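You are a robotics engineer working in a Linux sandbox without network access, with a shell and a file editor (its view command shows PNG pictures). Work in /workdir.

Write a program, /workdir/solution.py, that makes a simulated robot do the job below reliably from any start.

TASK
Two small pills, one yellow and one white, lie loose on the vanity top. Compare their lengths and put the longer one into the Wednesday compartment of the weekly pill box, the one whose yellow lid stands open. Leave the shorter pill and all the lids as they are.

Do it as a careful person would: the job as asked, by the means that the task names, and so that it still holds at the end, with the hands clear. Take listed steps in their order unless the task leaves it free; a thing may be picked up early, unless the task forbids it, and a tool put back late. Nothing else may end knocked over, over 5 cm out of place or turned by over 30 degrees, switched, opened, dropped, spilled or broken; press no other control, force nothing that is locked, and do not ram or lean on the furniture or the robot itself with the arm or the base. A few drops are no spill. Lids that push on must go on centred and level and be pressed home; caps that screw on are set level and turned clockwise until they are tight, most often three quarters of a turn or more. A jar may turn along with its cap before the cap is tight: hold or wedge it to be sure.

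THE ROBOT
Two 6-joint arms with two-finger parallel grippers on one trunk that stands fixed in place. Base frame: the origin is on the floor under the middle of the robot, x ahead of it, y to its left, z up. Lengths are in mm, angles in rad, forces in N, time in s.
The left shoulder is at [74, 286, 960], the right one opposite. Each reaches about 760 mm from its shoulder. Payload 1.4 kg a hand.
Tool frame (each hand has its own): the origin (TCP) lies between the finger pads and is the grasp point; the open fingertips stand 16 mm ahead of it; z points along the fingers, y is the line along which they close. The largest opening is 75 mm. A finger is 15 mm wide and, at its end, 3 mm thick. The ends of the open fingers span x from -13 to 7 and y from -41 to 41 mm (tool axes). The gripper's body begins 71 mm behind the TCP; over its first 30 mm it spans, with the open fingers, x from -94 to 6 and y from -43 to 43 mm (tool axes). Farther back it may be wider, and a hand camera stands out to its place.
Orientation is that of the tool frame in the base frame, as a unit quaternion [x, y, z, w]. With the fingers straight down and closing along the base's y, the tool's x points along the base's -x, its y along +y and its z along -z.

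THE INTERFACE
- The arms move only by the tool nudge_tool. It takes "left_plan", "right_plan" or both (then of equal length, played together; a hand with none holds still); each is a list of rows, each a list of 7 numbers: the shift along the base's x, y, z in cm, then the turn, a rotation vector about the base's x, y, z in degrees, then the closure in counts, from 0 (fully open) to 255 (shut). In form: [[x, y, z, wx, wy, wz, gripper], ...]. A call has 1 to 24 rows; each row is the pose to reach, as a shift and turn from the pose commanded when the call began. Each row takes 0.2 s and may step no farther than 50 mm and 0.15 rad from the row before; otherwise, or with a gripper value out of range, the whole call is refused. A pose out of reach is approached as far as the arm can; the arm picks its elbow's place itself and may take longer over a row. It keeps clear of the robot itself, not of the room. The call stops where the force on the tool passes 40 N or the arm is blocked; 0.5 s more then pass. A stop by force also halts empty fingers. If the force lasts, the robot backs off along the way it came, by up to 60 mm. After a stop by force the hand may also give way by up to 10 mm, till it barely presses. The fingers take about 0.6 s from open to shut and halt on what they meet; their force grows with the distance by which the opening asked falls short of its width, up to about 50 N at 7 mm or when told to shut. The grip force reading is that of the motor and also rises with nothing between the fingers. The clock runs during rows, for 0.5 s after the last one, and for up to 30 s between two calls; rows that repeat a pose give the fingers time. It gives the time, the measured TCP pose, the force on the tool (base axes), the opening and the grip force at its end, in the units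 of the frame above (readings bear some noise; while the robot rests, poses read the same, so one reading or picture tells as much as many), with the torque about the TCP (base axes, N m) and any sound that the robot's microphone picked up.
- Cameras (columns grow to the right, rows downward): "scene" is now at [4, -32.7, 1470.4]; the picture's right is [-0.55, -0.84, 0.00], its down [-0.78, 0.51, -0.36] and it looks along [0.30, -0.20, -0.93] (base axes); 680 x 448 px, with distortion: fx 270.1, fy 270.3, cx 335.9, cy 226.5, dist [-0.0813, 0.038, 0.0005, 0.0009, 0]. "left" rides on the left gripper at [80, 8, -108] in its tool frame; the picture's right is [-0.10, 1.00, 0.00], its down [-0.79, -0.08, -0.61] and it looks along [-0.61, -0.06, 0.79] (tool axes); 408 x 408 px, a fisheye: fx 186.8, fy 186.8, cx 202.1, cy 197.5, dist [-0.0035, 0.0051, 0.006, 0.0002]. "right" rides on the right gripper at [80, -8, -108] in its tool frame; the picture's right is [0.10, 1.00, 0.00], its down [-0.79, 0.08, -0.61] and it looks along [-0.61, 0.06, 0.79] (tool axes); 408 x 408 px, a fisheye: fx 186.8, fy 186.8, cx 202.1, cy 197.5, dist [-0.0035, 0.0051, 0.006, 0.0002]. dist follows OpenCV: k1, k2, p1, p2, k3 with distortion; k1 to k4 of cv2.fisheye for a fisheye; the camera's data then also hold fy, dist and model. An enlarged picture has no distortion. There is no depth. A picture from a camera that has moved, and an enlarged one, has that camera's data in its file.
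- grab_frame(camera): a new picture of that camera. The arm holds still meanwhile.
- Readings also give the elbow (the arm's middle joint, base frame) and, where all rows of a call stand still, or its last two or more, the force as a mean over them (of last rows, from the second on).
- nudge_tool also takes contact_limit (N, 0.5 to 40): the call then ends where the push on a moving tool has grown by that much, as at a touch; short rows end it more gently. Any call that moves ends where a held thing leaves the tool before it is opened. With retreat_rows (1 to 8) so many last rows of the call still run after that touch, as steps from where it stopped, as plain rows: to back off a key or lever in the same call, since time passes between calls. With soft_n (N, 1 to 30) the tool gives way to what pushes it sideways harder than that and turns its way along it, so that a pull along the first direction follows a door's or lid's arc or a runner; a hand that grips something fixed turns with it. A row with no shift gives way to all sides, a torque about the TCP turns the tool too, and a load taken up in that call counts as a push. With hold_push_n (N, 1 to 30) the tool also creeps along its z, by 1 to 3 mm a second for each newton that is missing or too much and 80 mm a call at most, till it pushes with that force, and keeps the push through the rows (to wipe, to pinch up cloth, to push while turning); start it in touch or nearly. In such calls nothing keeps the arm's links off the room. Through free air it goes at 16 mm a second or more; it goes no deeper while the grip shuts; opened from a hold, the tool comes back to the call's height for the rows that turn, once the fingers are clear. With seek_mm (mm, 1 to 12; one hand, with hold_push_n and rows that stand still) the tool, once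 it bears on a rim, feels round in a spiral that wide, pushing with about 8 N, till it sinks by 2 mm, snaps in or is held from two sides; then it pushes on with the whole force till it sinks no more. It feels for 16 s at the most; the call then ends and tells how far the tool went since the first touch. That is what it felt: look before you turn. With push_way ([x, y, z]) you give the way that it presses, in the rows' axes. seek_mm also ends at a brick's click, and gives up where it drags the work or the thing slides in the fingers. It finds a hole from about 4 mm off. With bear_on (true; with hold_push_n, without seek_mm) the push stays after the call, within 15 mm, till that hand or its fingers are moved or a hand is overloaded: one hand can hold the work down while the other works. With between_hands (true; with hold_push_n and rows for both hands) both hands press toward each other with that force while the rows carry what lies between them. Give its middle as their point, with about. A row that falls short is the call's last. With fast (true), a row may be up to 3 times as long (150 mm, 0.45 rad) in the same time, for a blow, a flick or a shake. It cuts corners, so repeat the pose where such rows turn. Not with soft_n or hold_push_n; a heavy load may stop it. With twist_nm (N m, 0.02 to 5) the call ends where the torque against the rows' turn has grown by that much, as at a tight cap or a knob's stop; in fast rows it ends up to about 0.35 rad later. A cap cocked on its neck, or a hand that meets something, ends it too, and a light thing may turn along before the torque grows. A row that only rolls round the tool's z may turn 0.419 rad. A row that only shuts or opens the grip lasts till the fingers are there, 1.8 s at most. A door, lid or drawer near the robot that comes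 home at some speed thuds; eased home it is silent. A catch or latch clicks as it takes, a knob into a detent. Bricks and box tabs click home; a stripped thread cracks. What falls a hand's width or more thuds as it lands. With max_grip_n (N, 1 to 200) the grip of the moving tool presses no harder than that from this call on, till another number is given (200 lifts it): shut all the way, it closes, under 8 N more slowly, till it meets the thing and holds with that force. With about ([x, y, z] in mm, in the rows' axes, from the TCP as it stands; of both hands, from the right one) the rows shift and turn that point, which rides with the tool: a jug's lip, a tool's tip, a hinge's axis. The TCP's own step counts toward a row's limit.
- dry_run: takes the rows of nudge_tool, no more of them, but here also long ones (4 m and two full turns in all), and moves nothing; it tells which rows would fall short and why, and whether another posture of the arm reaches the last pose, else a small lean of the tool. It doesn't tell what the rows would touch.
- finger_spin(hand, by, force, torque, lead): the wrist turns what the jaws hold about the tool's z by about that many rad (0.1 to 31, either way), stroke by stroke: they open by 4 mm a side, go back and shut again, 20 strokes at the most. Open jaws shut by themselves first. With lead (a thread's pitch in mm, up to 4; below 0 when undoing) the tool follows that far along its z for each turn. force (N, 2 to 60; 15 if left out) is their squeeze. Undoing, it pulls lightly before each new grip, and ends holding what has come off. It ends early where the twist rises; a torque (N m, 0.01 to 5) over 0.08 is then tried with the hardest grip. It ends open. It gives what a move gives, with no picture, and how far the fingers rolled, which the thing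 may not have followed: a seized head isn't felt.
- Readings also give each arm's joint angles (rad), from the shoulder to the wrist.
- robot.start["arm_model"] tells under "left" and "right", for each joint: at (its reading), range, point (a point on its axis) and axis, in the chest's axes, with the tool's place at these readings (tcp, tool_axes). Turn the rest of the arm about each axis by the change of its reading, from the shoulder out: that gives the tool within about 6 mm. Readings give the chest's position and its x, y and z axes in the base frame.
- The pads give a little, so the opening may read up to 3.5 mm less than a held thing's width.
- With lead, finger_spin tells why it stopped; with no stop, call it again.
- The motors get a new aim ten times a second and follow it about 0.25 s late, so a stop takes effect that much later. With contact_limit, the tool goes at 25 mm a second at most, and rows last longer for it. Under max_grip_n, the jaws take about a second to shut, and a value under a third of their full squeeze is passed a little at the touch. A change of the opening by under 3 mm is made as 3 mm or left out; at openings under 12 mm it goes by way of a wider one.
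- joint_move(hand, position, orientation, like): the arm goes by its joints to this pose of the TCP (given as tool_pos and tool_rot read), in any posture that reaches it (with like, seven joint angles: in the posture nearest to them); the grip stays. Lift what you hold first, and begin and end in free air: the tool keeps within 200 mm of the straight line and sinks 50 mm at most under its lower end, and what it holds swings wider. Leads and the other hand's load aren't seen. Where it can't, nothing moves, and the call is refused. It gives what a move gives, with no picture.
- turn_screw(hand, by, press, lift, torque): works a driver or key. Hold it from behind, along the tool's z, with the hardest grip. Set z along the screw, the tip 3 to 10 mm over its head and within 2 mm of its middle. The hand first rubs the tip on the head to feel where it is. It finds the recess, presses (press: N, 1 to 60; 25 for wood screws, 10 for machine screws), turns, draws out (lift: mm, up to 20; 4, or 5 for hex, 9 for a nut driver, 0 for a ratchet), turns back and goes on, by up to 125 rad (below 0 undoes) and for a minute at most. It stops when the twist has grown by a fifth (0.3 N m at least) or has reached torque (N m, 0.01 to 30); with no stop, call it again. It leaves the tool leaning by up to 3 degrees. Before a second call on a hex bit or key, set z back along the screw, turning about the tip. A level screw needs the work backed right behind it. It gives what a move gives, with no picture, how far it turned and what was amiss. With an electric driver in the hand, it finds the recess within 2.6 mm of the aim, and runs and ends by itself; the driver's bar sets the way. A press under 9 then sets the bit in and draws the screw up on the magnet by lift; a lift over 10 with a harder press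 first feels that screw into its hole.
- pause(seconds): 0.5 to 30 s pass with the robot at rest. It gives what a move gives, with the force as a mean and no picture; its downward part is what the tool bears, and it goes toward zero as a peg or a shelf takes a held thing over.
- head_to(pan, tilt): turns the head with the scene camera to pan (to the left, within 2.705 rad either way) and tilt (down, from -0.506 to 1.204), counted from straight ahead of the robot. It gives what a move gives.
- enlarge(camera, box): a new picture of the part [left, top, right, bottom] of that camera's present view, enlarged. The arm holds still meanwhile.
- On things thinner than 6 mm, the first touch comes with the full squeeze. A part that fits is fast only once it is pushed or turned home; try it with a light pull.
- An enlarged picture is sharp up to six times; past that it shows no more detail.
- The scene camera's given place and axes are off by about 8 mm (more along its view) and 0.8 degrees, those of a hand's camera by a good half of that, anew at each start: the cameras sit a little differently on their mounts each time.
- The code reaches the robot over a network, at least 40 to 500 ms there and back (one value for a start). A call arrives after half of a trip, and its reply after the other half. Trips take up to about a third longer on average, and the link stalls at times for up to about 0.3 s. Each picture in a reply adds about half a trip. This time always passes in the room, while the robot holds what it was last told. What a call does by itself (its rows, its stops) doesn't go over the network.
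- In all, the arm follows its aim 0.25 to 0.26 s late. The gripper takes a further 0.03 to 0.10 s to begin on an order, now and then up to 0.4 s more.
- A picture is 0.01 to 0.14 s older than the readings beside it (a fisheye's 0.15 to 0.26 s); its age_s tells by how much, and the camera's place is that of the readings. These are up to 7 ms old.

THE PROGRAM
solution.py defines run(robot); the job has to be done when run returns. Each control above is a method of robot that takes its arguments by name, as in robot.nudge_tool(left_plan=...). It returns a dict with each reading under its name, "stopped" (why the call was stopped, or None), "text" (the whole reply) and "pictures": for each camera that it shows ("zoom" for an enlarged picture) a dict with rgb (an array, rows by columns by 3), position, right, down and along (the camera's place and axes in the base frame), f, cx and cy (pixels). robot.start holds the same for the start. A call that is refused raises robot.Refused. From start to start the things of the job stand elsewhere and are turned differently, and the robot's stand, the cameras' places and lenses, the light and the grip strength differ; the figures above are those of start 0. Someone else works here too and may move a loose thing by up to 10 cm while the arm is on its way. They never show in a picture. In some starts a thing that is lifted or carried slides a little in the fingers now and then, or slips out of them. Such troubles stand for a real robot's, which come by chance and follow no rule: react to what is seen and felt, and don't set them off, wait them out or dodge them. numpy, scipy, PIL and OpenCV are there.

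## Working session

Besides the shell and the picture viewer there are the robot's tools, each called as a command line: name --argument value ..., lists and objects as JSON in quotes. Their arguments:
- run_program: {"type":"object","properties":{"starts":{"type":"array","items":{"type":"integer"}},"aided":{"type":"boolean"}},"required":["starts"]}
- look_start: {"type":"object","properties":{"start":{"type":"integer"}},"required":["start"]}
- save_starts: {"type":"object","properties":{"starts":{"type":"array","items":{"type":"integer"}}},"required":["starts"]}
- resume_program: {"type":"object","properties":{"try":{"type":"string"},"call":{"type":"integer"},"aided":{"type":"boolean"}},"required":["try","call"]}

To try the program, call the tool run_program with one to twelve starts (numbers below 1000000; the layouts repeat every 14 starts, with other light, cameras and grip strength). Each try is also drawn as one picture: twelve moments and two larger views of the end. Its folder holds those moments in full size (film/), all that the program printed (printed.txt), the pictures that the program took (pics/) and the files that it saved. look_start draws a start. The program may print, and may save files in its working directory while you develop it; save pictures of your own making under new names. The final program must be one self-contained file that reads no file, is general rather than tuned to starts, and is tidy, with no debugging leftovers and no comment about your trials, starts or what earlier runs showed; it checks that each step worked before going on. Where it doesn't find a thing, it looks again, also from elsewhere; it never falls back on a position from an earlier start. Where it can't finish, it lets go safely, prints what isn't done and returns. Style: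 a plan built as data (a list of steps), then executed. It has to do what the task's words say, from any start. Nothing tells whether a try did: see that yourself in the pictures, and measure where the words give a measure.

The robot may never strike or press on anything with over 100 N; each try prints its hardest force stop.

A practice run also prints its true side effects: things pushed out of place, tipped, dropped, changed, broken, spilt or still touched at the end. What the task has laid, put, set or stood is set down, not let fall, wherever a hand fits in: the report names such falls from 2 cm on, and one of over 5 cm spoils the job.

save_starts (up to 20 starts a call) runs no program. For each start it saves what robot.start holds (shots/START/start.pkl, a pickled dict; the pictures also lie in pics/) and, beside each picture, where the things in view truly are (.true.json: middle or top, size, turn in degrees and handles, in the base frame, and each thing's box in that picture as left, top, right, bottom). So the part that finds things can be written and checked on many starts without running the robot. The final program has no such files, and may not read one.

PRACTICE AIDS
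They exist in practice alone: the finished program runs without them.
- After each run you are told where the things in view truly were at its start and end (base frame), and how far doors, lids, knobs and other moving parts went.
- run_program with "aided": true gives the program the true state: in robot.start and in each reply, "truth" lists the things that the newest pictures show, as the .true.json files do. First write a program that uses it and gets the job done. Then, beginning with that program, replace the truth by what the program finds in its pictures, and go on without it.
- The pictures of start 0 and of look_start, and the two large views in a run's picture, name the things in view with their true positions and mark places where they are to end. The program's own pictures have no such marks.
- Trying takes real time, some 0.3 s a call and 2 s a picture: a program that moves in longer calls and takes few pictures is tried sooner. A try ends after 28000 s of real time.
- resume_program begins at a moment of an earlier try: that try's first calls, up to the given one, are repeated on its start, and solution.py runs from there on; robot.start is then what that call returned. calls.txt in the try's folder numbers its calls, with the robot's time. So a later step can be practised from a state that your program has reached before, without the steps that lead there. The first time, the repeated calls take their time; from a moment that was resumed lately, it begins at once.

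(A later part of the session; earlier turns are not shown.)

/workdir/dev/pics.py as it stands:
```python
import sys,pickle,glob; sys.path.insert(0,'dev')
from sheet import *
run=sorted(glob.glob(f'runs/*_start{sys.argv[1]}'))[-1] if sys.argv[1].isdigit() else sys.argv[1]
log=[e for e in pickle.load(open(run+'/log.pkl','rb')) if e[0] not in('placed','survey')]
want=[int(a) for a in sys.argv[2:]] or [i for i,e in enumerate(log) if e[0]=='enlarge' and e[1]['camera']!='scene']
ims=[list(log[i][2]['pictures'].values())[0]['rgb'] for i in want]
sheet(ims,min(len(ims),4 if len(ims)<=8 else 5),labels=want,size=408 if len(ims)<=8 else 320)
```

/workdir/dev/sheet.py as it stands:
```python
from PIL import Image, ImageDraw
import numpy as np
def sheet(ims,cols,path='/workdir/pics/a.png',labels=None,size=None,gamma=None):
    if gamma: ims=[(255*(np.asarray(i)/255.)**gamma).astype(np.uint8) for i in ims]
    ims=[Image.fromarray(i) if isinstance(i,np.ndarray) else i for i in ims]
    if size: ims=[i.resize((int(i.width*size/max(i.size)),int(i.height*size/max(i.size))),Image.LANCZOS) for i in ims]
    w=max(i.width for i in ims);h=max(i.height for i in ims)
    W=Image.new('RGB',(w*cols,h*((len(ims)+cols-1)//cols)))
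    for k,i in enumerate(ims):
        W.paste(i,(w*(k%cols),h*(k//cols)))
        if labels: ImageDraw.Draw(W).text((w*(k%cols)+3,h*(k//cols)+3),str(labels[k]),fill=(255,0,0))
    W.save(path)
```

View /workdir/pics/a.png

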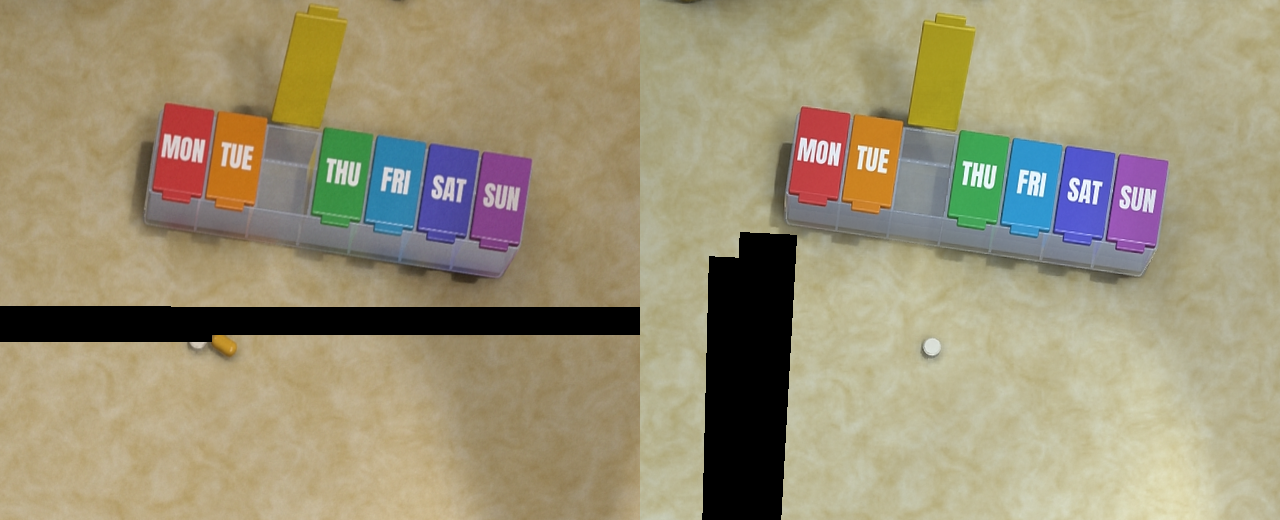

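run_program --starts '[31,32,33,35]'

```text
start 31: the program ran to its end; ended at 287 s after 102 calls; force stops 0; side effects: none; picture: runs/017_start31/film.png
truly, at the start (base frame, mm): Wednesday well top [536.0, -164.0, 802.0], turned -99.0 degrees; Sunday lid middle [520.0, -266.0, 824.0], turned to -0.0 degrees (shut 0.0, open 125.0); Saturday lid middle [523.0, -241.0, 824.0], turned to -0.0 degrees (shut 0.0, open 125.0); Friday lid middle [527.0, -215.0, 824.0], turned to -0.0 degrees (shut 0.0, open 125.0); Thursday lid middle [531.0, -189.0, 824.0], turned to -0.0 degrees (shut 0.0, open 125.0); pill box middle [532.0, -190.0, 811.0], turned -99.0 degrees; Tuesday lid middle [539.0, -138.0, 824.0], turned to -0.0 degrees (shut 0.0, open 125.0); Wednesday lid middle [568.0, -169.0, 842.0], turned to 120.0 degrees (shut 0.0, open 125.0); Monday lid middle [543.0, -112.0, 824.0], turned to -0.0 degrees (shut 0.0, open 125.0); nail brush middle [678.0, -304.0, 817.0], turned -85.0 degrees
truly, at the end (base frame, mm): fish oil capsule middle [533.0, -165.0, 807.0], turned -6.0 degrees; Wednesday well top [536.0, -164.0, 802.0], turned -99.0 degrees; Sunday lid middle [520.0, -266.0, 824.0], turned to -0.0 degrees (shut 0.0, open 125.0); Saturday lid middle [523.0, -241.0, 824.0], turned to -0.0 degrees (shut 0.0, open 125.0); Friday lid middle [527.0, -215.0, 824.0], turned to -0.0 degrees (shut 0.0, open 125.0); Thursday lid middle [531.0, -189.0, 824.0], turned to -0.0 degrees (shut 0.0, open 125.0); vitamin tablet middle [467.0, -123.0, 802.0], turned -93.0 degrees; pill box middle [532.0, -190.0, 811.0], turned -99.0 degrees; Wednesday lid middle [568.0, -169.0, 842.0], turned to 120.0 degrees (shut 0.0, open 125.0); Tuesday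 lid middle [539.0, -138.0, 824.0], turned to -0.0 degrees (shut 0.0, open 125.0)
truly, parts that move: Sunday lid turns from 0 (shut) to 125 (open) degrees: -0 at the start, -0 to -0 on the way, -0 at the end; Saturday lid turns from 0 (shut) to 125 (open) degrees: -0 at the start, -0 to -0 on the way, -0 at the end; Friday lid turns from 0 (shut) to 125 (open) degrees: -0 at the start, -0 to -0 on the way, -0 at the end; Thursday lid turns from 0 (shut) to 125 (open) degrees: -0 at the start, -0 to -0 on the way, -0 at the end; Tuesday lid turns from 0 (shut) to 125 (open) degrees: -0 at the start, -0 to -0 on the way, -0 at the end; Wednesday lid turns from 0 (shut) to 125 (open) degrees: 120 at the start, 120 to 120 on the way, 120 at the end; Monday lid turns from 0 (shut) to 125 (open) degrees: -0 at the start, -0 to -0 on the way, -0 at the end; dental drawer slides from 0 (shut) to 380 (open) mm: 0 at the start, 0 to 0 on the way, 0 at the end
the yellow pill is 15 mm long, the white pill is 8 mm long
done: the yellow pill is in the Wednesday well

start 32: the program ran to its end; ended at 376 s after 141 calls; force stops 0; side effects: none; picture: runs/017_start32/film.png
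truly, at the start (base frame, mm): Wednesday well top [450.0, -106.0, 802.0], turned 78.0 degrees; Monday lid middle [440.0, -157.0, 824.0], turned to -0.0 degrees (shut 0.0, open 125.0); Wednesday lid middle [418.0, -99.0, 842.0], turned to 120.0 degrees (shut 0.0, open 125.0); Tuesday lid middle [445.0, -132.0, 824.0], turned to -0.0 degrees (shut 0.0, open 125.0); Thursday lid middle [456.0, -81.0, 824.0], turned to -0.0 degrees (shut 0.0, open 125.0); pill box middle [455.0, -81.0, 811.0], turned 78.0 degrees; Friday lid middle [462.0, -56.0, 824.0], turned to -0.0 degrees (shut 0.0, open 125.0); Saturday lid middle [467.0, -30.0, 824.0], turned to -0.0 degrees (shut 0.0, open 125.0); nail brush middle [581.0, -380.0, 817.0], turned -89.0 degrees; Sunday lid middle [473.0, -5.0, 824.0], turned to -0.0 degrees (shut 0.0, open 125.0); sponge middle [610.0, -132.0, 816.0]; toothbrush middle [641.0, -302.0, 808.0], turned -2.0 degrees; toothbrush middle [645.0, -262.0, 808.0], turned -15.0 degrees; dental drawer middle [469.0, -458.0, 650.0], slid to 0.0 (shut 0.0, open 380.0)
truly, at the end (base frame, mm): fish oil capsule middle [443.0, -107.0, 807.0], turned 161.0 degrees; Wednesday well top [450.0, -107.0, 802.0], turned 78.0 degrees; vitamin tablet middle [382.0, -186.0, 802.0], turned -97.0 degrees; Monday lid middle [439.0, -158.0, 824.0], turned to -0.0 degrees (shut 0.0, open 125.0); nail brush middle [581.0, -380.0, 817.0], turned -89.0 degrees; Tuesday lid middle [445.0, -132.0, 824.0], turned to -0.0 degrees (shut 0.0, open 125.0); Wednesday lid middle [418.0, -100.0, 842.0], turned to 120.0 degrees (shut 0.0, open 125.0); dental drawer middle [469.0, -458.0, 650.0], slid to 0.0 (shut 0.0, open 380.0); Thursday lid middle [456.0, -82.0, 824.0], turned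 to -0.0 degrees (shut 0.0, open 125.0); comb middle [609.0, -570.0, 802.0], turned -4.0 degrees
truly, parts that move: Monday lid turns from 0 (shut) to 125 (open) degrees: -0 at the start, -0 to -0 on the way, -0 at the end; Wednesday lid turns from 0 (shut) to 125 (open) degrees: 120 at the start, 120 to 120 on the way, 120 at the end; Tuesday lid turns from 0 (shut) to 125 (open) degrees: -0 at the start, -0 to -0 on the way, -0 at the end; Thursday lid turns from 0 (shut) to 125 (open) degrees: -0 at the start, -0 to -0 on the way, -0 at the end; Friday lid turns from 0 (shut) to 125 (open) degrees: -0 at the start, -0 to -0 on the way, -0 at the end; Saturday lid turns from 0 (shut) to 125 (open) degrees: -0 at the start, -0 to -0 on the way, -0 at the end; Sunday lid turns from 0 (shut) to 125 (open) degrees: -0 at the start, -0 to -0 on the way, -0 at the end; dental drawer slides from 0 (shut) to 380 (open) mm: 0 at the start, 0 to 0 on the way, 0 at the end
the yellow pill is 15 mm long, the white pill is 9 mm long
could not carry it to the Wednesday well: the hand does not settle over the well
could not lay down what is held: the right arm stopped short (stopped in row 24 (right hand): the held thing left the tool; the commanded pose is now the measured one)
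could not lay down what is held: the pill is not between the fingers
done: the yellow pill is in the Wednesday well

start 33: the program ran to its end; ended at 414 s after 174 calls; force stops 0; side effects: none; picture: runs/017_start33/film.png
truly, at the start (base frame, mm): Wednesday well top [490.0, -5.0, 802.0], turned 1.0 degrees; Monday lid middle [438.0, -7.0, 824.0], turned to -0.0 degrees (shut 0.0, open 125.0); Wednesday lid middle [489.0, 28.0, 842.0], turned to 120.0 degrees (shut 0.0, open 125.0); Tuesday lid middle [464.0, -6.0, 824.0], turned to -0.0 degrees (shut 0.0, open 125.0); Thursday lid middle [516.0, -5.0, 824.0], turned to -0.0 degrees (shut 0.0, open 125.0); pill box middle [516.0, -4.0, 811.0], turned 1.0 degrees; Friday lid middle [542.0, -4.0, 824.0], turned to -0.0 degrees (shut 0.0, open 125.0); Saturday lid middle [568.0, -4.0, 824.0], turned to -0.0 degrees (shut 0.0, open 125.0); Sunday lid middle [594.0, -3.0, 824.0], turned to -0.0 degrees (shut 0.0, open 125.0)
truly, at the end (base frame, mm): fish oil capsule middle [489.0, -9.0, 807.0], turned -95.0 degrees; Wednesday well top [490.0, -5.0, 802.0], turned 1.0 degrees; vitamin tablet middle [463.0, -127.0, 802.0], turned -88.0 degrees
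truly, parts that move: Monday lid turns from 0 (shut) to 125 (open) degrees: -0 at the start, -0 to -0 on the way, -0 at the end; Wednesday lid turns from 0 (shut) to 125 (open) degrees: 120 at the start, 120 to 120 on the way, 120 at the end; Tuesday lid turns from 0 (shut) to 125 (open) degrees: -0 at the start, -0 to -0 on the way, -0 at the end; Thursday lid turns from 0 (shut) to 125 (open) degrees: -0 at the start, -0 to -0 on the way, -0 at the end; Friday lid turns from 0 (shut) to 125 (open) degrees: -0 at the start, -0 to -0 on the way, -0 at the end; Saturday lid turns from 0 (shut) to 125 (open) degrees: -0 at the start, -0 to -0 on the way, -0 at the end; Sunday lid turns from 0 (shut) to 125 (open) degrees: -0 at the start, -0 to -0 on the way, -0 at the end; dental drawer slides from 0 (shut) to 380 (open) mm: 0 at the start, 0 to 0 on the way, 0 at the end
the yellow pill is 15 mm long, the white pill is 8 mm long
could not reach for the pill: the hand does not settle over the pill
done: the yellow pill is in the Wednesday well

start 35: the program ran to its end; ended at 185 s after 75 calls; force stops 0; side effects: none; picture: runs/017_start35/film.png
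truly, at the start (base frame, mm): Wednesday well top [600.0, -31.0, 802.0], turned 115.0 degrees; Wednesday lid middle [570.0, -45.0, 842.0], turned to 120.0 degrees (shut 0.0, open 125.0); Sunday lid middle [557.0, 64.0, 824.0], turned to -0.0 degrees (shut 0.0, open 125.0); Saturday lid middle [568.0, 40.0, 824.0], turned to -0.0 degrees (shut 0.0, open 125.0); Friday lid middle [579.0, 17.0, 824.0], turned to -0.0 degrees (shut 0.0, open 125.0); Thursday lid middle [590.0, -7.0, 824.0], turned to -0.0 degrees (shut 0.0, open 125.0); pill box middle [589.0, -7.0, 811.0], turned 115.0 degrees; Tuesday lid middle [612.0, -54.0, 824.0], turned to -0.0 degrees (shut 0.0, open 125.0); Monday lid middle [623.0, -78.0, 824.0], turned to -0.0 degrees (shut 0.0, open 125.0)
truly, at the end (base frame, mm): fish oil capsule middle [597.0, -35.0, 807.0], turned -71.0 degrees; Wednesday well top [597.0, -31.0, 802.0], turned 115.0 degrees
truly, parts that move: Wednesday lid turns from 0 (shut) to 125 (open) degrees: 120 at the start, 120 to 121 on the way, 121 at the end; Sunday lid turns from 0 (shut) to 125 (open) degrees: -0 at the start, -0 to -0 on the way, -0 at the end; Saturday lid turns from 0 (shut) to 125 (open) degrees: -0 at the start, -0 to -0 on the way, -0 at the end; Friday lid turns from 0 (shut) to 125 (open) degrees: -0 at the start, -0 to -0 on the way, -0 at the end; Thursday lid turns from 0 (shut) to 125 (open) degrees: -0 at the start, -0 to -0 on the way, 0 at the end; Tuesday lid turns from 0 (shut) to 125 (open) degrees: -0 at the start, -0 to -0 on the way, -0 at the end; Monday lid turns from 0 (shut) to 125 (open) degrees: -0 at the start, -0 to -0 on the way, -0 at the end; grooming drawer slides from 0 (shut) to 380 (open) mm: 0 at the start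, 0 to 0 on the way, 0 at the end
the white pill is 9 mm long, the yellow pill is 16 mm long
done: the yellow pill is in the Wednesday well
```

```bash
cd /workdir && cat runs/017_start32/dev.txt | cut -c1-200
```

```text
== lay down what is held (#0)
== take the hands away (#0)
== look over the counter (#2)
  box [456.5 -94.2] 77.6 ['y [ 384.6 -186.   803. ] h152 15.2x7.6', 'w [ 389.  -173.7  803. ] h49 8.5x8.0'] head [  8.6  -1.9 -13.4]
== find the pills (#10)
== pick out the longer pill (#10)
== choose a hand (#10)
   right hold [ 383.8 -187.4  802.6] [-117.9    8.    -7. ] in box [164.4   8.   -7. ] gap 15.2 open 23.2 score 3.1
== reach for the pill (#10)
  tips [-0.3 -4.8  1. ]
  #23 grip 23.2 -> 24.0 0.0
  #24 look true [ 397.2 -186.3  885.7] miss [ 4.2  5.8 -1.9] 5.1 vs [-18.7  -1.3 -82. ] gap 24.0 box [456.8 -93. ] 77.5
       ['w [ 388.7 -172.8  803. ] h179 8.6x7.7', 'y [ 384.5 -185.8  803. ] h152 14.0x7.7']
  #27 look true [ 384.1 -186.1  887.4] miss [-0.2  0.   0.7] 0.1 vs [-23.6   0.2 -82.4] gap 24.0 box [456.9 -92.9] 77.7
       ['w [ 388.9 -172.7  803. ] h154 8.7x7.5', 'y [ 384.1 -186.   803. ] h147 14.0x7.1']
  #31 look true [ 384.4 -187.3  834.5] miss [ 0.4 -1.   0.8] 0.1 vs [ -8.5  -0.9 -31.7] gap 24.0 box [457.3 -94.8] 75.6
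       ['w [ 389.1 -172.7  803. ] h158 7.4x5.4', 'y [ 384.4 -185.6  803. ] h149 14.1x8.7']
  #34 look true [ 383.4 -186.2  812. ] miss [-0.2  0.5 -0.8] 0.3 vs [ -1.9   0.5 -11.1] gap 24.0 box -
       ['y [ 384.5 -185.6  803. ] h152 14.4x8.7']
  #36 look true [ 383.8 -187.2  812.6] miss [-0.1 -0.5 -0.2] 0.1 vs [ -1.2  -0.1 -11.7] gap 24.0 box -
       ['y [ 384.5 -185.5  803. ] h150 14.4x8.7']
   right hold [ 383.9 -186.6  800.8] [-119.7    8.     0. ] in box [164.7   8.    0. ] gap 14.4 open 22.4 score 6.2
== pick it up (#36)
  #39 look true [ 384.1 -187.2  801.2] miss [ 0.3 -0.5  1.9] 0.2 vs [ 0.3 -0.5 -0.4] gap 24.0 box -
  #40 grip 0.0 -> 13.6 6.9
== carry it to the Wednesday well (#42)
  #50 look true [455.  -97.  839.1] miss [-1.2 -1.4 -0.9] 0.3 vs [ -2.8   0.9 -25. ] gap 13.4 box [458.2 -93.7] 75.3
  #53 look true [458.9 -94.7 830.7] miss [ 1.1  0.5 -0.3] 0.1 vs [ -3.6  -1.  -16.3] gap 13.4 box [455.  -92.8] 79.5
  #56 look true [455.  -94.4 831.2] miss [ 0.3 -0.1  0.2] 0.1 vs [ -2.9  -0.3 -16.9] gap 13.4 box [457.  -93.3] 76.8
  #58 look true [455.9 -94.9 829.5] miss [-0.7 -0.2 -1.5] 0.3 vs [ -2.4   0.6 -15.3] gap 13.4 box [458.6 -93.7] 74.9
  #60 look true [457.4 -94.5 831.1] miss [-0.8  0.6  0.1] 0.0 vs [ -3.3   0.9 -16.8] gap 13.4 box [453.8 -92.5] 80.8
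  #63 look true [453.5 -94.7 831.6] miss [ 0.  -0.7  0.6] 0.2 vs [ -2.4  -0.1 -17.4] gap 13.4 box [456.8 -93.2] 77.1
  #65 look true [456.3 -93.9 831.1] miss [-0.2  0.7  0.1] 0.3 vs [ -3.6   0.3 -16.7] gap 13.4 box [458.8 -93.8] 74.7
  #67 look true [458.5 -95.5 829.6] miss [ 0.1 -0.3 -1.4] 0.2 vs [ -2.4  -0.2 -15.4] gap 13.4 box [455.5 -92.8] 79.0
  #70 look true [456.1 -94.7 832.5] miss [ 0.9 -0.4  1.5] 0.2 vs [ -3.   -1.  -18.2] gap 13.4 box [457.7 -93.4] 75.9
  SETBACK the hand does not settle over the well
== lay down what is held (#70)
  !#74 right stopped in row 24 (right hand): the held thing left the tool; the commanded pose is now the measured one ['stopped in row 24 (right hand): the held thing left the tool; the commanded pose
  SETBACK the right arm stopped short (stopped in row 24 (right hand): the held thing left the tool; the commanded pose is now the measured one)
== lay down what is held (#74)
  SETBACK the pill is not between the fingers
== lay down what is held (#76)
== take the hands away (#76)
== look over the counter (#80)
  box [454.5 -94.2] 77.6 ['y [351.6   2.6 803. ] h132 14.9x8.1', 'w [ 387.1 -173.6  803. ] h62 8.1x7.7'] head [  7.8  -1.9 -12.1]
== find the pills (#88)
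== pick out the longer pill (#88)
== choose a hand (#88)
   right hold [351.6   2.6 800. ] [132.1   0.    0. ] in box [54.5  0.   0. ] gap 8.1 open 16.1 score 15.2
== reach for the pill (#88)
  #96 grip 16.1 -> 16.1 0.1
  #97 look true [349.7   2.1 884. ] miss [-1.9 -0.4 -1. ] 0.3 vs [  1.   -1.7 -84. ] gap 16.1 box [454.8 -94.9] 77.8
       ['w [ 387.2 -174.6  803. ] h18 7.8x5.1', 'y [351.7   2.6 803. ] h131 14.4x7.4']
  #101 look true [352.1   1.9 830.4] miss [ 0.4 -0.7 -1.6] 0.4 vs [ -0.8  -0.1 -30.4] gap 16.1 box [454.5 -95.4] 77.5
       ['y [351.7   2.5 803. ] h131 15.0x7.6']
  #104 look true [351.1   1.8 812.2] miss [-0.6 -0.7  0.2] 0.3 vs [ -0.1  -1.  -12.2] gap 16.1 box -
       ['y [351.6   2.5 803. ] h132 15.1x7.0']
   right hold [351.6   2.5 800. ] [131.8   0.    0. ] in box [54.3  0.   0. ] gap 7.0 open 15.0 score 15.2
== pick it up (#104)
  #107 look true [352.8   5.  800.9] miss [1.2 2.4 2.4] 0.8 vs [ 1.   2.5 -0.9] gap 16.1 box -
  #110 look true [352.5   1.2 808.4] miss [ 0.9 -1.4 -1.6] 0.3 vs [-1.6 -0.2 -8.4] gap 16.1 box -
  #113 look true [351.1   2.1 800.6] miss [-0.5 -0.4  2.1] 0.2 vs [ 0.  -0.6 -0.6] gap 16.1 box -
  #114 grip 0.0 -> 5.9 32.2
== carry it to the Wednesday well (#116)
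  #125 look true [449.  -91.7 838.4] miss [-2.3  1.6 -1.6] 0.2 vs [  2.6   1.  -26.9] gap 6.6 box [454.6 -94.1] 77.8
  #128 look true [452.4 -94.  829.7] miss [ 0.4 -0.4 -1.3] 0.2 vs [ -0.4  -0.4 -15.7] gap 6.6 box [454.6 -94.1] 77.8
   right hold [452.1 -93.5 814. ] [167.8   0.    0. ] in box [90.  0.  0.] gap 6.6 open 10.6 score 1.0
== put it in (#128)
  #131 look true [451.4 -94.3 814.2] miss [-0.7 -0.8  0.2] 0.1 vs [ 0.5 -0.9 -0.2] gap 6.6 box [454.6 -94.1] 77.7
  #132 grip 10.6 -> 10.6 0.1
== see that it is there (#135)
  #139 look true [ 459.7 -126.3  910.1] miss [-0.7  0.5  1.5] 0.3 vs [-168.1   -5.3 -110.1] gap 10.6 box [454.4 -94.3] 77.5
       []
== lay down what is held (#139)
== take the hands away (#139)
```

```bash
cd /workdir && cat runs/017_start33/dev.txt | cut -c1-200
```

```text
== lay down what is held (#0)
== take the hands away (#0)
== look over the counter (#4)
  box [493.1 -10.4] 0.7 ['y [587.4 -77.9 803. ] h14 15.2x7.5', 'w [ 465.4 -132.8  803. ] h76 8.3x7.7'] head [-3.2  0.1  4.6]
== find the pills (#12)
== pick out the longer pill (#12)
== choose a hand (#12)
   right hold [590.5 -77.1 802.4] [-165.8   24.    -0. ] in box [-166.5   24.     0. ] gap 7.5 open 15.5 score 13.3
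== reach for the pill (#12)
  tips [ 1.8 -5.2 -6.6]
  #27 grip 15.5 -> 17.2 0.1
  #28 look true [568.3 -95.3 858.8] miss [-1.3 -9.1  3.4] 0.9 vs [  0.8 -12.2 -62.1] gap 17.2 box [493.3 -10.5] 0.8
       ['y [587.2 -77.7 803. ] h18 15.4x6.9']
  #33 look true [569.3 -85.3 846.9] miss [ -1.8  -0.1 -11. ] 1.1 vs [  2.5  -1.6 -49.8] gap 17.2 box [493.3 -10.4] 0.7
       ['y [587.3 -77.7 803. ] h18 15.4x7.1']
  #38 look true [570.2 -87.4 854.6] miss [ 0.7 -1.4 -0.3] 0.1 vs [ -0.7  -3.9 -56.8] gap 17.2 box [493.3 -10.5] 0.8
       ['y [587.2 -77.7 803. ] h19 15.1x7.0']
  #43 look true [570.2 -84.8 858.1] miss [1.  1.3 3.3] 0.4 vs [ -3.   -1.3 -59.6] gap 17.2 box [493.4 -10.5] 0.8
       ['y [587.3 -77.7 803. ] h18 15.0x7.0']
  #48 look true [569.8 -86.9 859.1] miss [-0.6 -1.2  2.9] 0.2 vs [ -2.4  -3.4 -61. ] gap 17.2 box [493.3 -10.5] 0.8
       ['y [587.1 -77.8 803. ] h17 15.1x7.0']
  #53 look true [570.3 -85.4 854.2] miss [ 0.1  0.4 -2.3] 0.4 vs [ -1.4  -2.3 -56. ] gap 17.2 box [493.3 -10.5] 0.8
       ['y [587.2 -77.7 803. ] h16 15.1x7.0']
  #58 look true [570.4 -85.8 859.3] miss [1.  0.5 4.2] 0.6 vs [ -3.4  -3.1 -60.7] gap 17.2 box [493.3 -10.5] 0.8
       ['y [587.2 -77.7 803. ] h17 15.1x7.0']
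  #63 look true [568.4 -85.8 852.5] miss [-1.2  0.3 -3.1] 0.5 vs [  1.1  -2.1 -55.3] gap 17.2 box [493.3 -10.5] 0.8
       ['y [587.3 -77.7 803. ] h17 15.2x7.0']
  SETBACK the hand does not settle over the pill
== lay down what is held (#63)
== take the hands away (#63)
== look over the counter (#66)
  box [493.   -9.4] 0.7 ['y [587.2 -77.  803. ] h15 15.4x7.6', 'w [ 465.3 -131.8  803. ] h76 8.3x7.5'] head [-3.   0.1  4.4]
== find the pills (#74)
== pick out the longer pill (#74)
== choose a hand (#74)
   right hold [590.3 -76.1 802.4] [-165.   24.    0.] in box [-165.7   24.     0. ] gap 7.6 open 15.6 score 13.3
== reach for the pill (#74)
  #83 look true [568.1 -86.7 853.1] miss [-0.4 -0.8 -0.9] 0.4 vs [  1.5  -4.5 -56.2] gap 17.2 box [493.3  -9.5] 0.7
       ['y [587.2 -76.7 803. ] h18 15.1x7.2']
  #88 look true [572.  -83.6 859.5] miss [1.6 1.  2.9] 0.7 vs [ -5.2  -1.9 -60.1] gap 17.2 box [493.3  -9.6] 0.8
       ['y [587.1 -76.8 803. ] h16 15.0x7.0']
  #93 look true [569.9 -84.8 855.9] miss [0.5 0.4 0.4] 0.2 vs [ -1.8  -2.9 -57.7] gap 17.2 box [493.2  -9.5] 0.8
       ['y [587.1 -76.7 803. ] h16 14.9x7.0']
  #98 look true [568.5 -85.7 852.6] miss [-1.1 -0.5 -3.1] 0.4 vs [  1.1  -3.4 -55.4] gap 17.2 box [493.2  -9.5] 0.7
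       ['y [587.2 -76.8 803. ] h17 15.2x7.1']
  #103 look true [571.4 -84.6 865.5] miss [ 3.1  1.  11.7] 1.5 vs [ -6.9  -2.9 -66. ] gap 17.2 box [493.3  -9.6] 0.8
       ['y [587.1 -76.8 803. ] h16 15.0x6.9']
  #108 look true [566.9 -85.5 849.2] miss [-2.1 -0.1 -6.3] 0.9 vs [  3.8  -2.7 -52.8] gap 17.2 box [493.2  -9.4] 0.8
       ['y [587.  -76.7 803. ] h18 15.5x7.0']
  #113 look true [567.1 -85.6 851.3] miss [-2.1 -0.6 -4.1] 0.9 vs [  2.9  -2.2 -54.8] gap 17.2 box [493.3  -9.5] 0.8
       ['y [587.2 -76.7 803. ] h17 15.1x7.0']
  #118 look true [571.2 -84.7 854.1] miss [ 1.6  0.3 -1.6] 0.4 vs [ -2.   -3.  -55.6] gap 17.2 box [493.2  -9.5] 0.7
       ['y [587.2 -76.8 803. ] h17 15.2x7.1']
  #122 look true [592.4 -76.4 839.4] miss [ 2.2 -0.6  5. ] 0.2 vs [-16.8  -1.2 -33. ] gap 17.2 box [493.3  -9.5] 0.7
       ['y [587.2 -76.8 803. ] h18 15.9x7.1']
  #125 look true [589.3 -76.2 811.7] miss [-0.9 -0.4 -2.7] 0.4 vs [-2.9 -0.1 -8.9] gap 17.2 box [493.2 -10.3] 1.8
       ['y [587.1 -76.8 803. ] h17 16.6x6.8']
  #127 look true [588.7 -76.6 811. ] miss [-1.5 -0.7 -3.5] 0.3 vs [-2.  -0.3 -8.4] gap 17.2 box [493.5 -10.1] 1.6
       ['y [587.2 -76.8 803. ] h18 16.8x6.8']
  #130 look true [592.3 -74.4 817.1] miss [2.1 1.5 2.6] 0.6 vs [ -8.2   0.8 -12.3] gap 17.2 box [493.6 -11.2] 2.0
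       ['y [587.3 -76.8 803. ] h18 16.7x7.0']
  #133 look true [590.4 -76.  816.1] miss [ 0.  -0.3  1.6] 0.1 vs [ -5.5  -0.3 -12.5] gap 17.2 box [493.1 -10.3] 1.6
       ['y [587.2 -76.8 803. ] h18 16.5x6.8']
   right hold [590.3 -75.9 802.4] [-162.4   24.     0. ] in box [-164.   24.    0.] gap 6.8 open 14.8 score 13.7
== pick it up (#133)
  #136 look true [592.1 -76.4 803.5] miss [ 1.8 -0.5  2.5] 0.6 vs [-1.9 -1.  -0.3] gap 17.2 box [493.2 -10.5] 2.0
  #137 grip 0.0 -> 6.2 10.7
== carry it to the Wednesday well (#139)
  #146 look true [493.6  -8.7 837.7] miss [ 0.3  1.3 -2.3] 0.5 vs [ -9.3  -0.4 -21.9] gap 6.5 box [493.   -9.2] 0.7
  #149 look true [493.5 -10.1 827.5] miss [ 0.6 -0.6 -3.5] 0.1 vs [ -3.   -0.6 -10. ] gap 6.5 box [493.   -9.3] 0.6
  #152 look true [491.1 -10.1 831.8] miss [-1.9 -0.4  0.8] 0.3 vs [ -4.7   1.9 -14.1] gap 6.5 box [493.   -9.3] 0.6
  #154 look true [492.3  -9.1 829.7] miss [-0.7  0.5 -1.3] 0.3 vs [ -4.9   0.7 -11.8] gap 6.5 box [493.   -9.4] 0.6
   right hold [493.   -9.7 817. ] [-89.4  20.   -0. ] in box [-90.  20.   0.] gap 6.5 open 10.5 score -0.8
== put it in (#154)
  #157 look true [494.7 -10.4 821.6] miss [ 1.7 -0.8  4.6] 0.4 vs [-0.8 -1.7 -4.6] gap 6.5 box [493.   -9.4] 0.7
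  #160 look true [492.  -10.  810.6] miss [-1.  -0.3 -6.4] 0.6 vs [2.5 1.  5.9] gap 6.5 box [493.   -9.7] 0.7
  #163 look true [492.6  -8.2 819. ] miss [-0.4  1.8  2. ] 0.5 vs [-2.1  0.4 -1.4] gap 6.5 box [492.9  -9.4] 0.7
  #164 grip 10.5 -> 10.4 0.0
== see that it is there (#167)
  #172 look true [442.4  -0.  900. ] miss [-1.2  1.6 -2. ] 0.7 vs [  68.2  117.  -137.2] gap 10.4 box [492.8  -9.3] 0.8
       []
== lay down what is held (#172)
== take the hands away (#172)
```

```bash
cd /workdir && for s in 31 35; do grep -v "^==\|^       \[" runs/017_start$s/dev.txt | cut -c1-170; done; python dev/pics.py 32 31 39 58 60
```

```text
  box [ 547.2 -169.7] -99.4 ['y [ 474.9 -141.7  803. ] h55 14.8x8.4', 'w [ 477.5 -129.   803. ] h50 8.1x7.7'] head [ 15.   -4.9 -19.2]
   right hold [ 474.5 -142.3  803. ] [-125.   16.   -7.] in box [-25.6  16.   -7. ] gap 8.4 open 16.4 score 6.9
  tips [ 7.  -3.1 -7.3]
  #24 grip 16.4 -> 17.5 0.0
  #25 look true [ 491.5 -159.6  889.8] miss [  8.6 -11.9   1.8] 4.8 vs [-19.6 -13.4 -87. ] gap 17.5 box [ 547.7 -169.4] -99.5
  #29 look true [ 474.8 -139.7  884.7] miss [ 0.   1.8 -1.9] 0.5 vs [-24.6   0.6 -79.4] gap 17.5 box [ 547.7 -169.6] -99.3
  #33 look true [ 475.9 -142.9  836.3] miss [ 1.1 -1.2  2.6] 0.1 vs [ -8.9  -1.5 -33.5] gap 17.5 box [ 547.7 -169.1] -99.5
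  #36 look true [ 473.5 -141.   830.8] miss [-1.2  0.3 -2.9] 0.3 vs [ -7.7   1.1 -28.1] gap 17.5 box [ 547.7 -169.2] -100.0
  #39 look true [ 476.1 -140.9  814. ] miss [1.6 0.6 0.4] 0.3 vs [ -4.7  -1.  -11.5] gap 17.5 box [ 547.1 -169.3] -99.4
  #41 look true [ 471.2 -141.8  812.2] miss [-3.4 -0.3 -1.5] 0.6 vs [ -0.9   2.7 -10.7] gap 17.5 box -
  #44 look true [ 476.9 -141.9  815.8] miss [ 2.4 -0.3  2.1] 0.5 vs [ -4.9  -2.1 -13.3] gap 17.5 box [ 546.9 -169.3] -99.5
  #47 look true [ 472.4 -141.2  811.8] miss [-2.1  0.2 -1.9] 0.5 vs [ -1.9   1.9 -10. ] gap 17.5 box -
  #49 look true [ 476.3 -142.   814.2] miss [ 1.7 -0.5  0.5] 0.4 vs [ -4.   -1.7 -11.9] gap 17.5 box [ 547.6 -169.3] -100.0
  #51 look true [ 473.2 -141.2  813.4] miss [-1.2  0.4 -0.2] 0.2 vs [ -2.9   1.3 -11.4] gap 17.5 box [ 546.5 -169.6] -100.0
   right hold [ 474.5 -141.6  801.7] [-123.7   16.     0. ] in box [-23.7  16.    0. ] gap 7.2 open 15.2 score 9.6
  #54 look true [ 477.8 -141.5  802.5] miss [3.2 0.1 2.3] 0.6 vs [-2.  -2.7 -0.3] gap 17.5 box -
  #57 look true [ 473.7 -142.   810.1] miss [-0.8 -0.4 -1.6] 0.3 vs [-1.6  0.5 -8.3] gap 17.5 box [ 547.  -169.4] -99.6
  #60 look true [ 473.7 -140.1  802.4] miss [-0.9  1.5  2.2] 0.3 vs [-1.   1.6 -0.5] gap 17.5 box [ 546.6 -169.8] -99.7
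  #61 grip 0.0 -> 6.5 7.5
  #69 look true [ 544.5 -172.4  838.8] miss [-0.3 -3.2 -1.2] 0.4 vs [ -4.5  -3.3 -24.4] gap 6.5 box [ 547.4 -169.7] -99.4
  #72 look true [ 545.4 -167.7  828. ] miss [-0.5  1.8 -3. ] 0.3 vs [ -1.6   1.7 -13.9] gap 6.5 box [ 547.3 -169.7] -99.4
  #75 look true [ 544.9 -173.   831.3] miss [-1.  -3.5  0.3] 0.2 vs [ -2.6  -3.6 -17.1] gap 6.5 box [ 547.4 -169.7] -99.4
  #78 look true [ 547.7 -168.2  833.3] miss [1.8 1.3 2.3] 0.5 vs [ -4.9   1.6 -18.8] gap 6.5 box [ 547.3 -169.7] -99.4
  #81 look true [ 545.4 -169.1  830.4] miss [-0.4  0.4 -0.6] 0.2 vs [ -2.4   0.3 -16.2] gap 6.5 box [ 547.3 -169.7] -99.4
   right hold [ 545.9 -169.4  814. ] [170.6  10.    0. ] in box [-90.  10.   0.] gap 6.5 open 10.5 score 0.3
  #84 look true [ 543.3 -171.6  810.3] miss [-2.6 -2.1 -3.7] 0.5 vs [ 2.8 -2.5  3.2] gap 6.5 box [ 547.3 -169.8] -99.4
  #87 look true [ 548.9 -166.6  819.9] miss [3.  2.9 5.9] 0.8 vs [-3.5  3.3 -5.4] gap 6.5 box [ 547.3 -169.8] -99.4
  #90 look true [ 544.2 -171.3  812. ] miss [-1.6 -1.7 -2. ] 0.2 vs [ 1.6 -2.1  1.8] gap 6.5 box [ 547.3 -169.7] -99.4
  #91 grip 10.5 -> 10.6 0.0
  #99 look true [ 539.3 -200.2  906.2] miss [-2.3  2.2 -2.4] 0.4 vs [ -16.5  -86.4 -104. ] gap 10.6 box [ 547.7 -169.7] -98.6
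  box [589.3 -38.7] 114.9 ['w [477.9  -4.9 803. ] h98 8.6x7.6', 'y [486.6 217.9 803. ] h58 15.6x7.9'] head [-0.3  0.   0.4]
   left hold [486.6 217.9 800. ] [-122.4    0.     0. ] in box [122.7   0.    0. ] gap 7.9 open 15.9 score 15.2
  tips [-6.7 -3.9  0.3]
  #24 grip 15.9 -> 15.9 0.1
  #25 look true [473.9 211.9 883.4] miss [-12.7  -6.   -1.6] 4.5 vs [ 11.9   7.5 -83.4] gap 15.9 box -
  #30 look true [486.2 216.3 830.4] miss [-0.1 -1.3 -1.6] 0.3 vs [  1.2  -0.5 -30.4] gap 15.9 box -
  #33 look true [486.3 217.1 812.7] miss [-0.1 -0.7  0.7] 0.1 vs [  0.6  -0.3 -12.7] gap 15.9 box -
   left hold [486.2 217.6 800. ] [-119.3    0.     0. ] in box [125.8   0.    0. ] gap 8.5 open 16.5 score 15.2
  #36 look true [486.2 217.9 800.2] miss [-0.1  0.4  1.7] 0.1 vs [-0.3  0.2 -0.2] gap 15.9 box -
  #37 grip 0.0 -> 5.9 34.8
  #47 look true [578.8 -39.7 832.9] miss [-6.8  1.9 -7.1] 1.1 vs [ -4.7  -6.2 -18. ] gap 5.9 box [589.7 -39.2] 115.0
  #50 look true [581.9 -42.8 835.9] miss [-0.4  1.  -4.1] 0.2 vs [ -9.2  -0.7 -17.4] gap 5.9 box [589.7 -39.3] 114.9
  #53 look true [584.5 -42.3 831.7] miss [0.3 0.4 0.7] 0.3 vs [ -7.6   0.7 -13. ] gap 6.3 box [589.3 -38.6] 114.9
   left hold [586.6 -40.2 817. ] [114.9  30.  -16. ] in box [ -0.  30. -16.] gap 6.3 open 10.3 score -3.6
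  #56 look true [586.3 -42.3 821.4] miss [-0.3 -2.2  4.4] 0.2 vs [-3.8 -0.3 -3.1] gap 6.3 box [590.  -39.4] 115.0
  #59 look true [588.8 -40.7 820.5] miss [1.5 0.2 3.5] 0.4 vs [-3.   2.3 -1.7] gap 6.3 box [590.  -39.4] 115.0
  #62 look true [586.8 -40.2 813.1] miss [-0.5  0.7 -3.9] 0.4 vs [ 1.8 -0.8  3.4] gap 6.3 box [589.8 -39.4] 114.9
  #63 grip 10.3 -> 10.4 0.0
  #72 look true [541.4 -30.1 902.5] miss [ 0.6 -0.2  0.5] 0.7 vs [ 189.  -169.3 -102.5] gap 10.4 box [586.3 -38.4] 115.1
```

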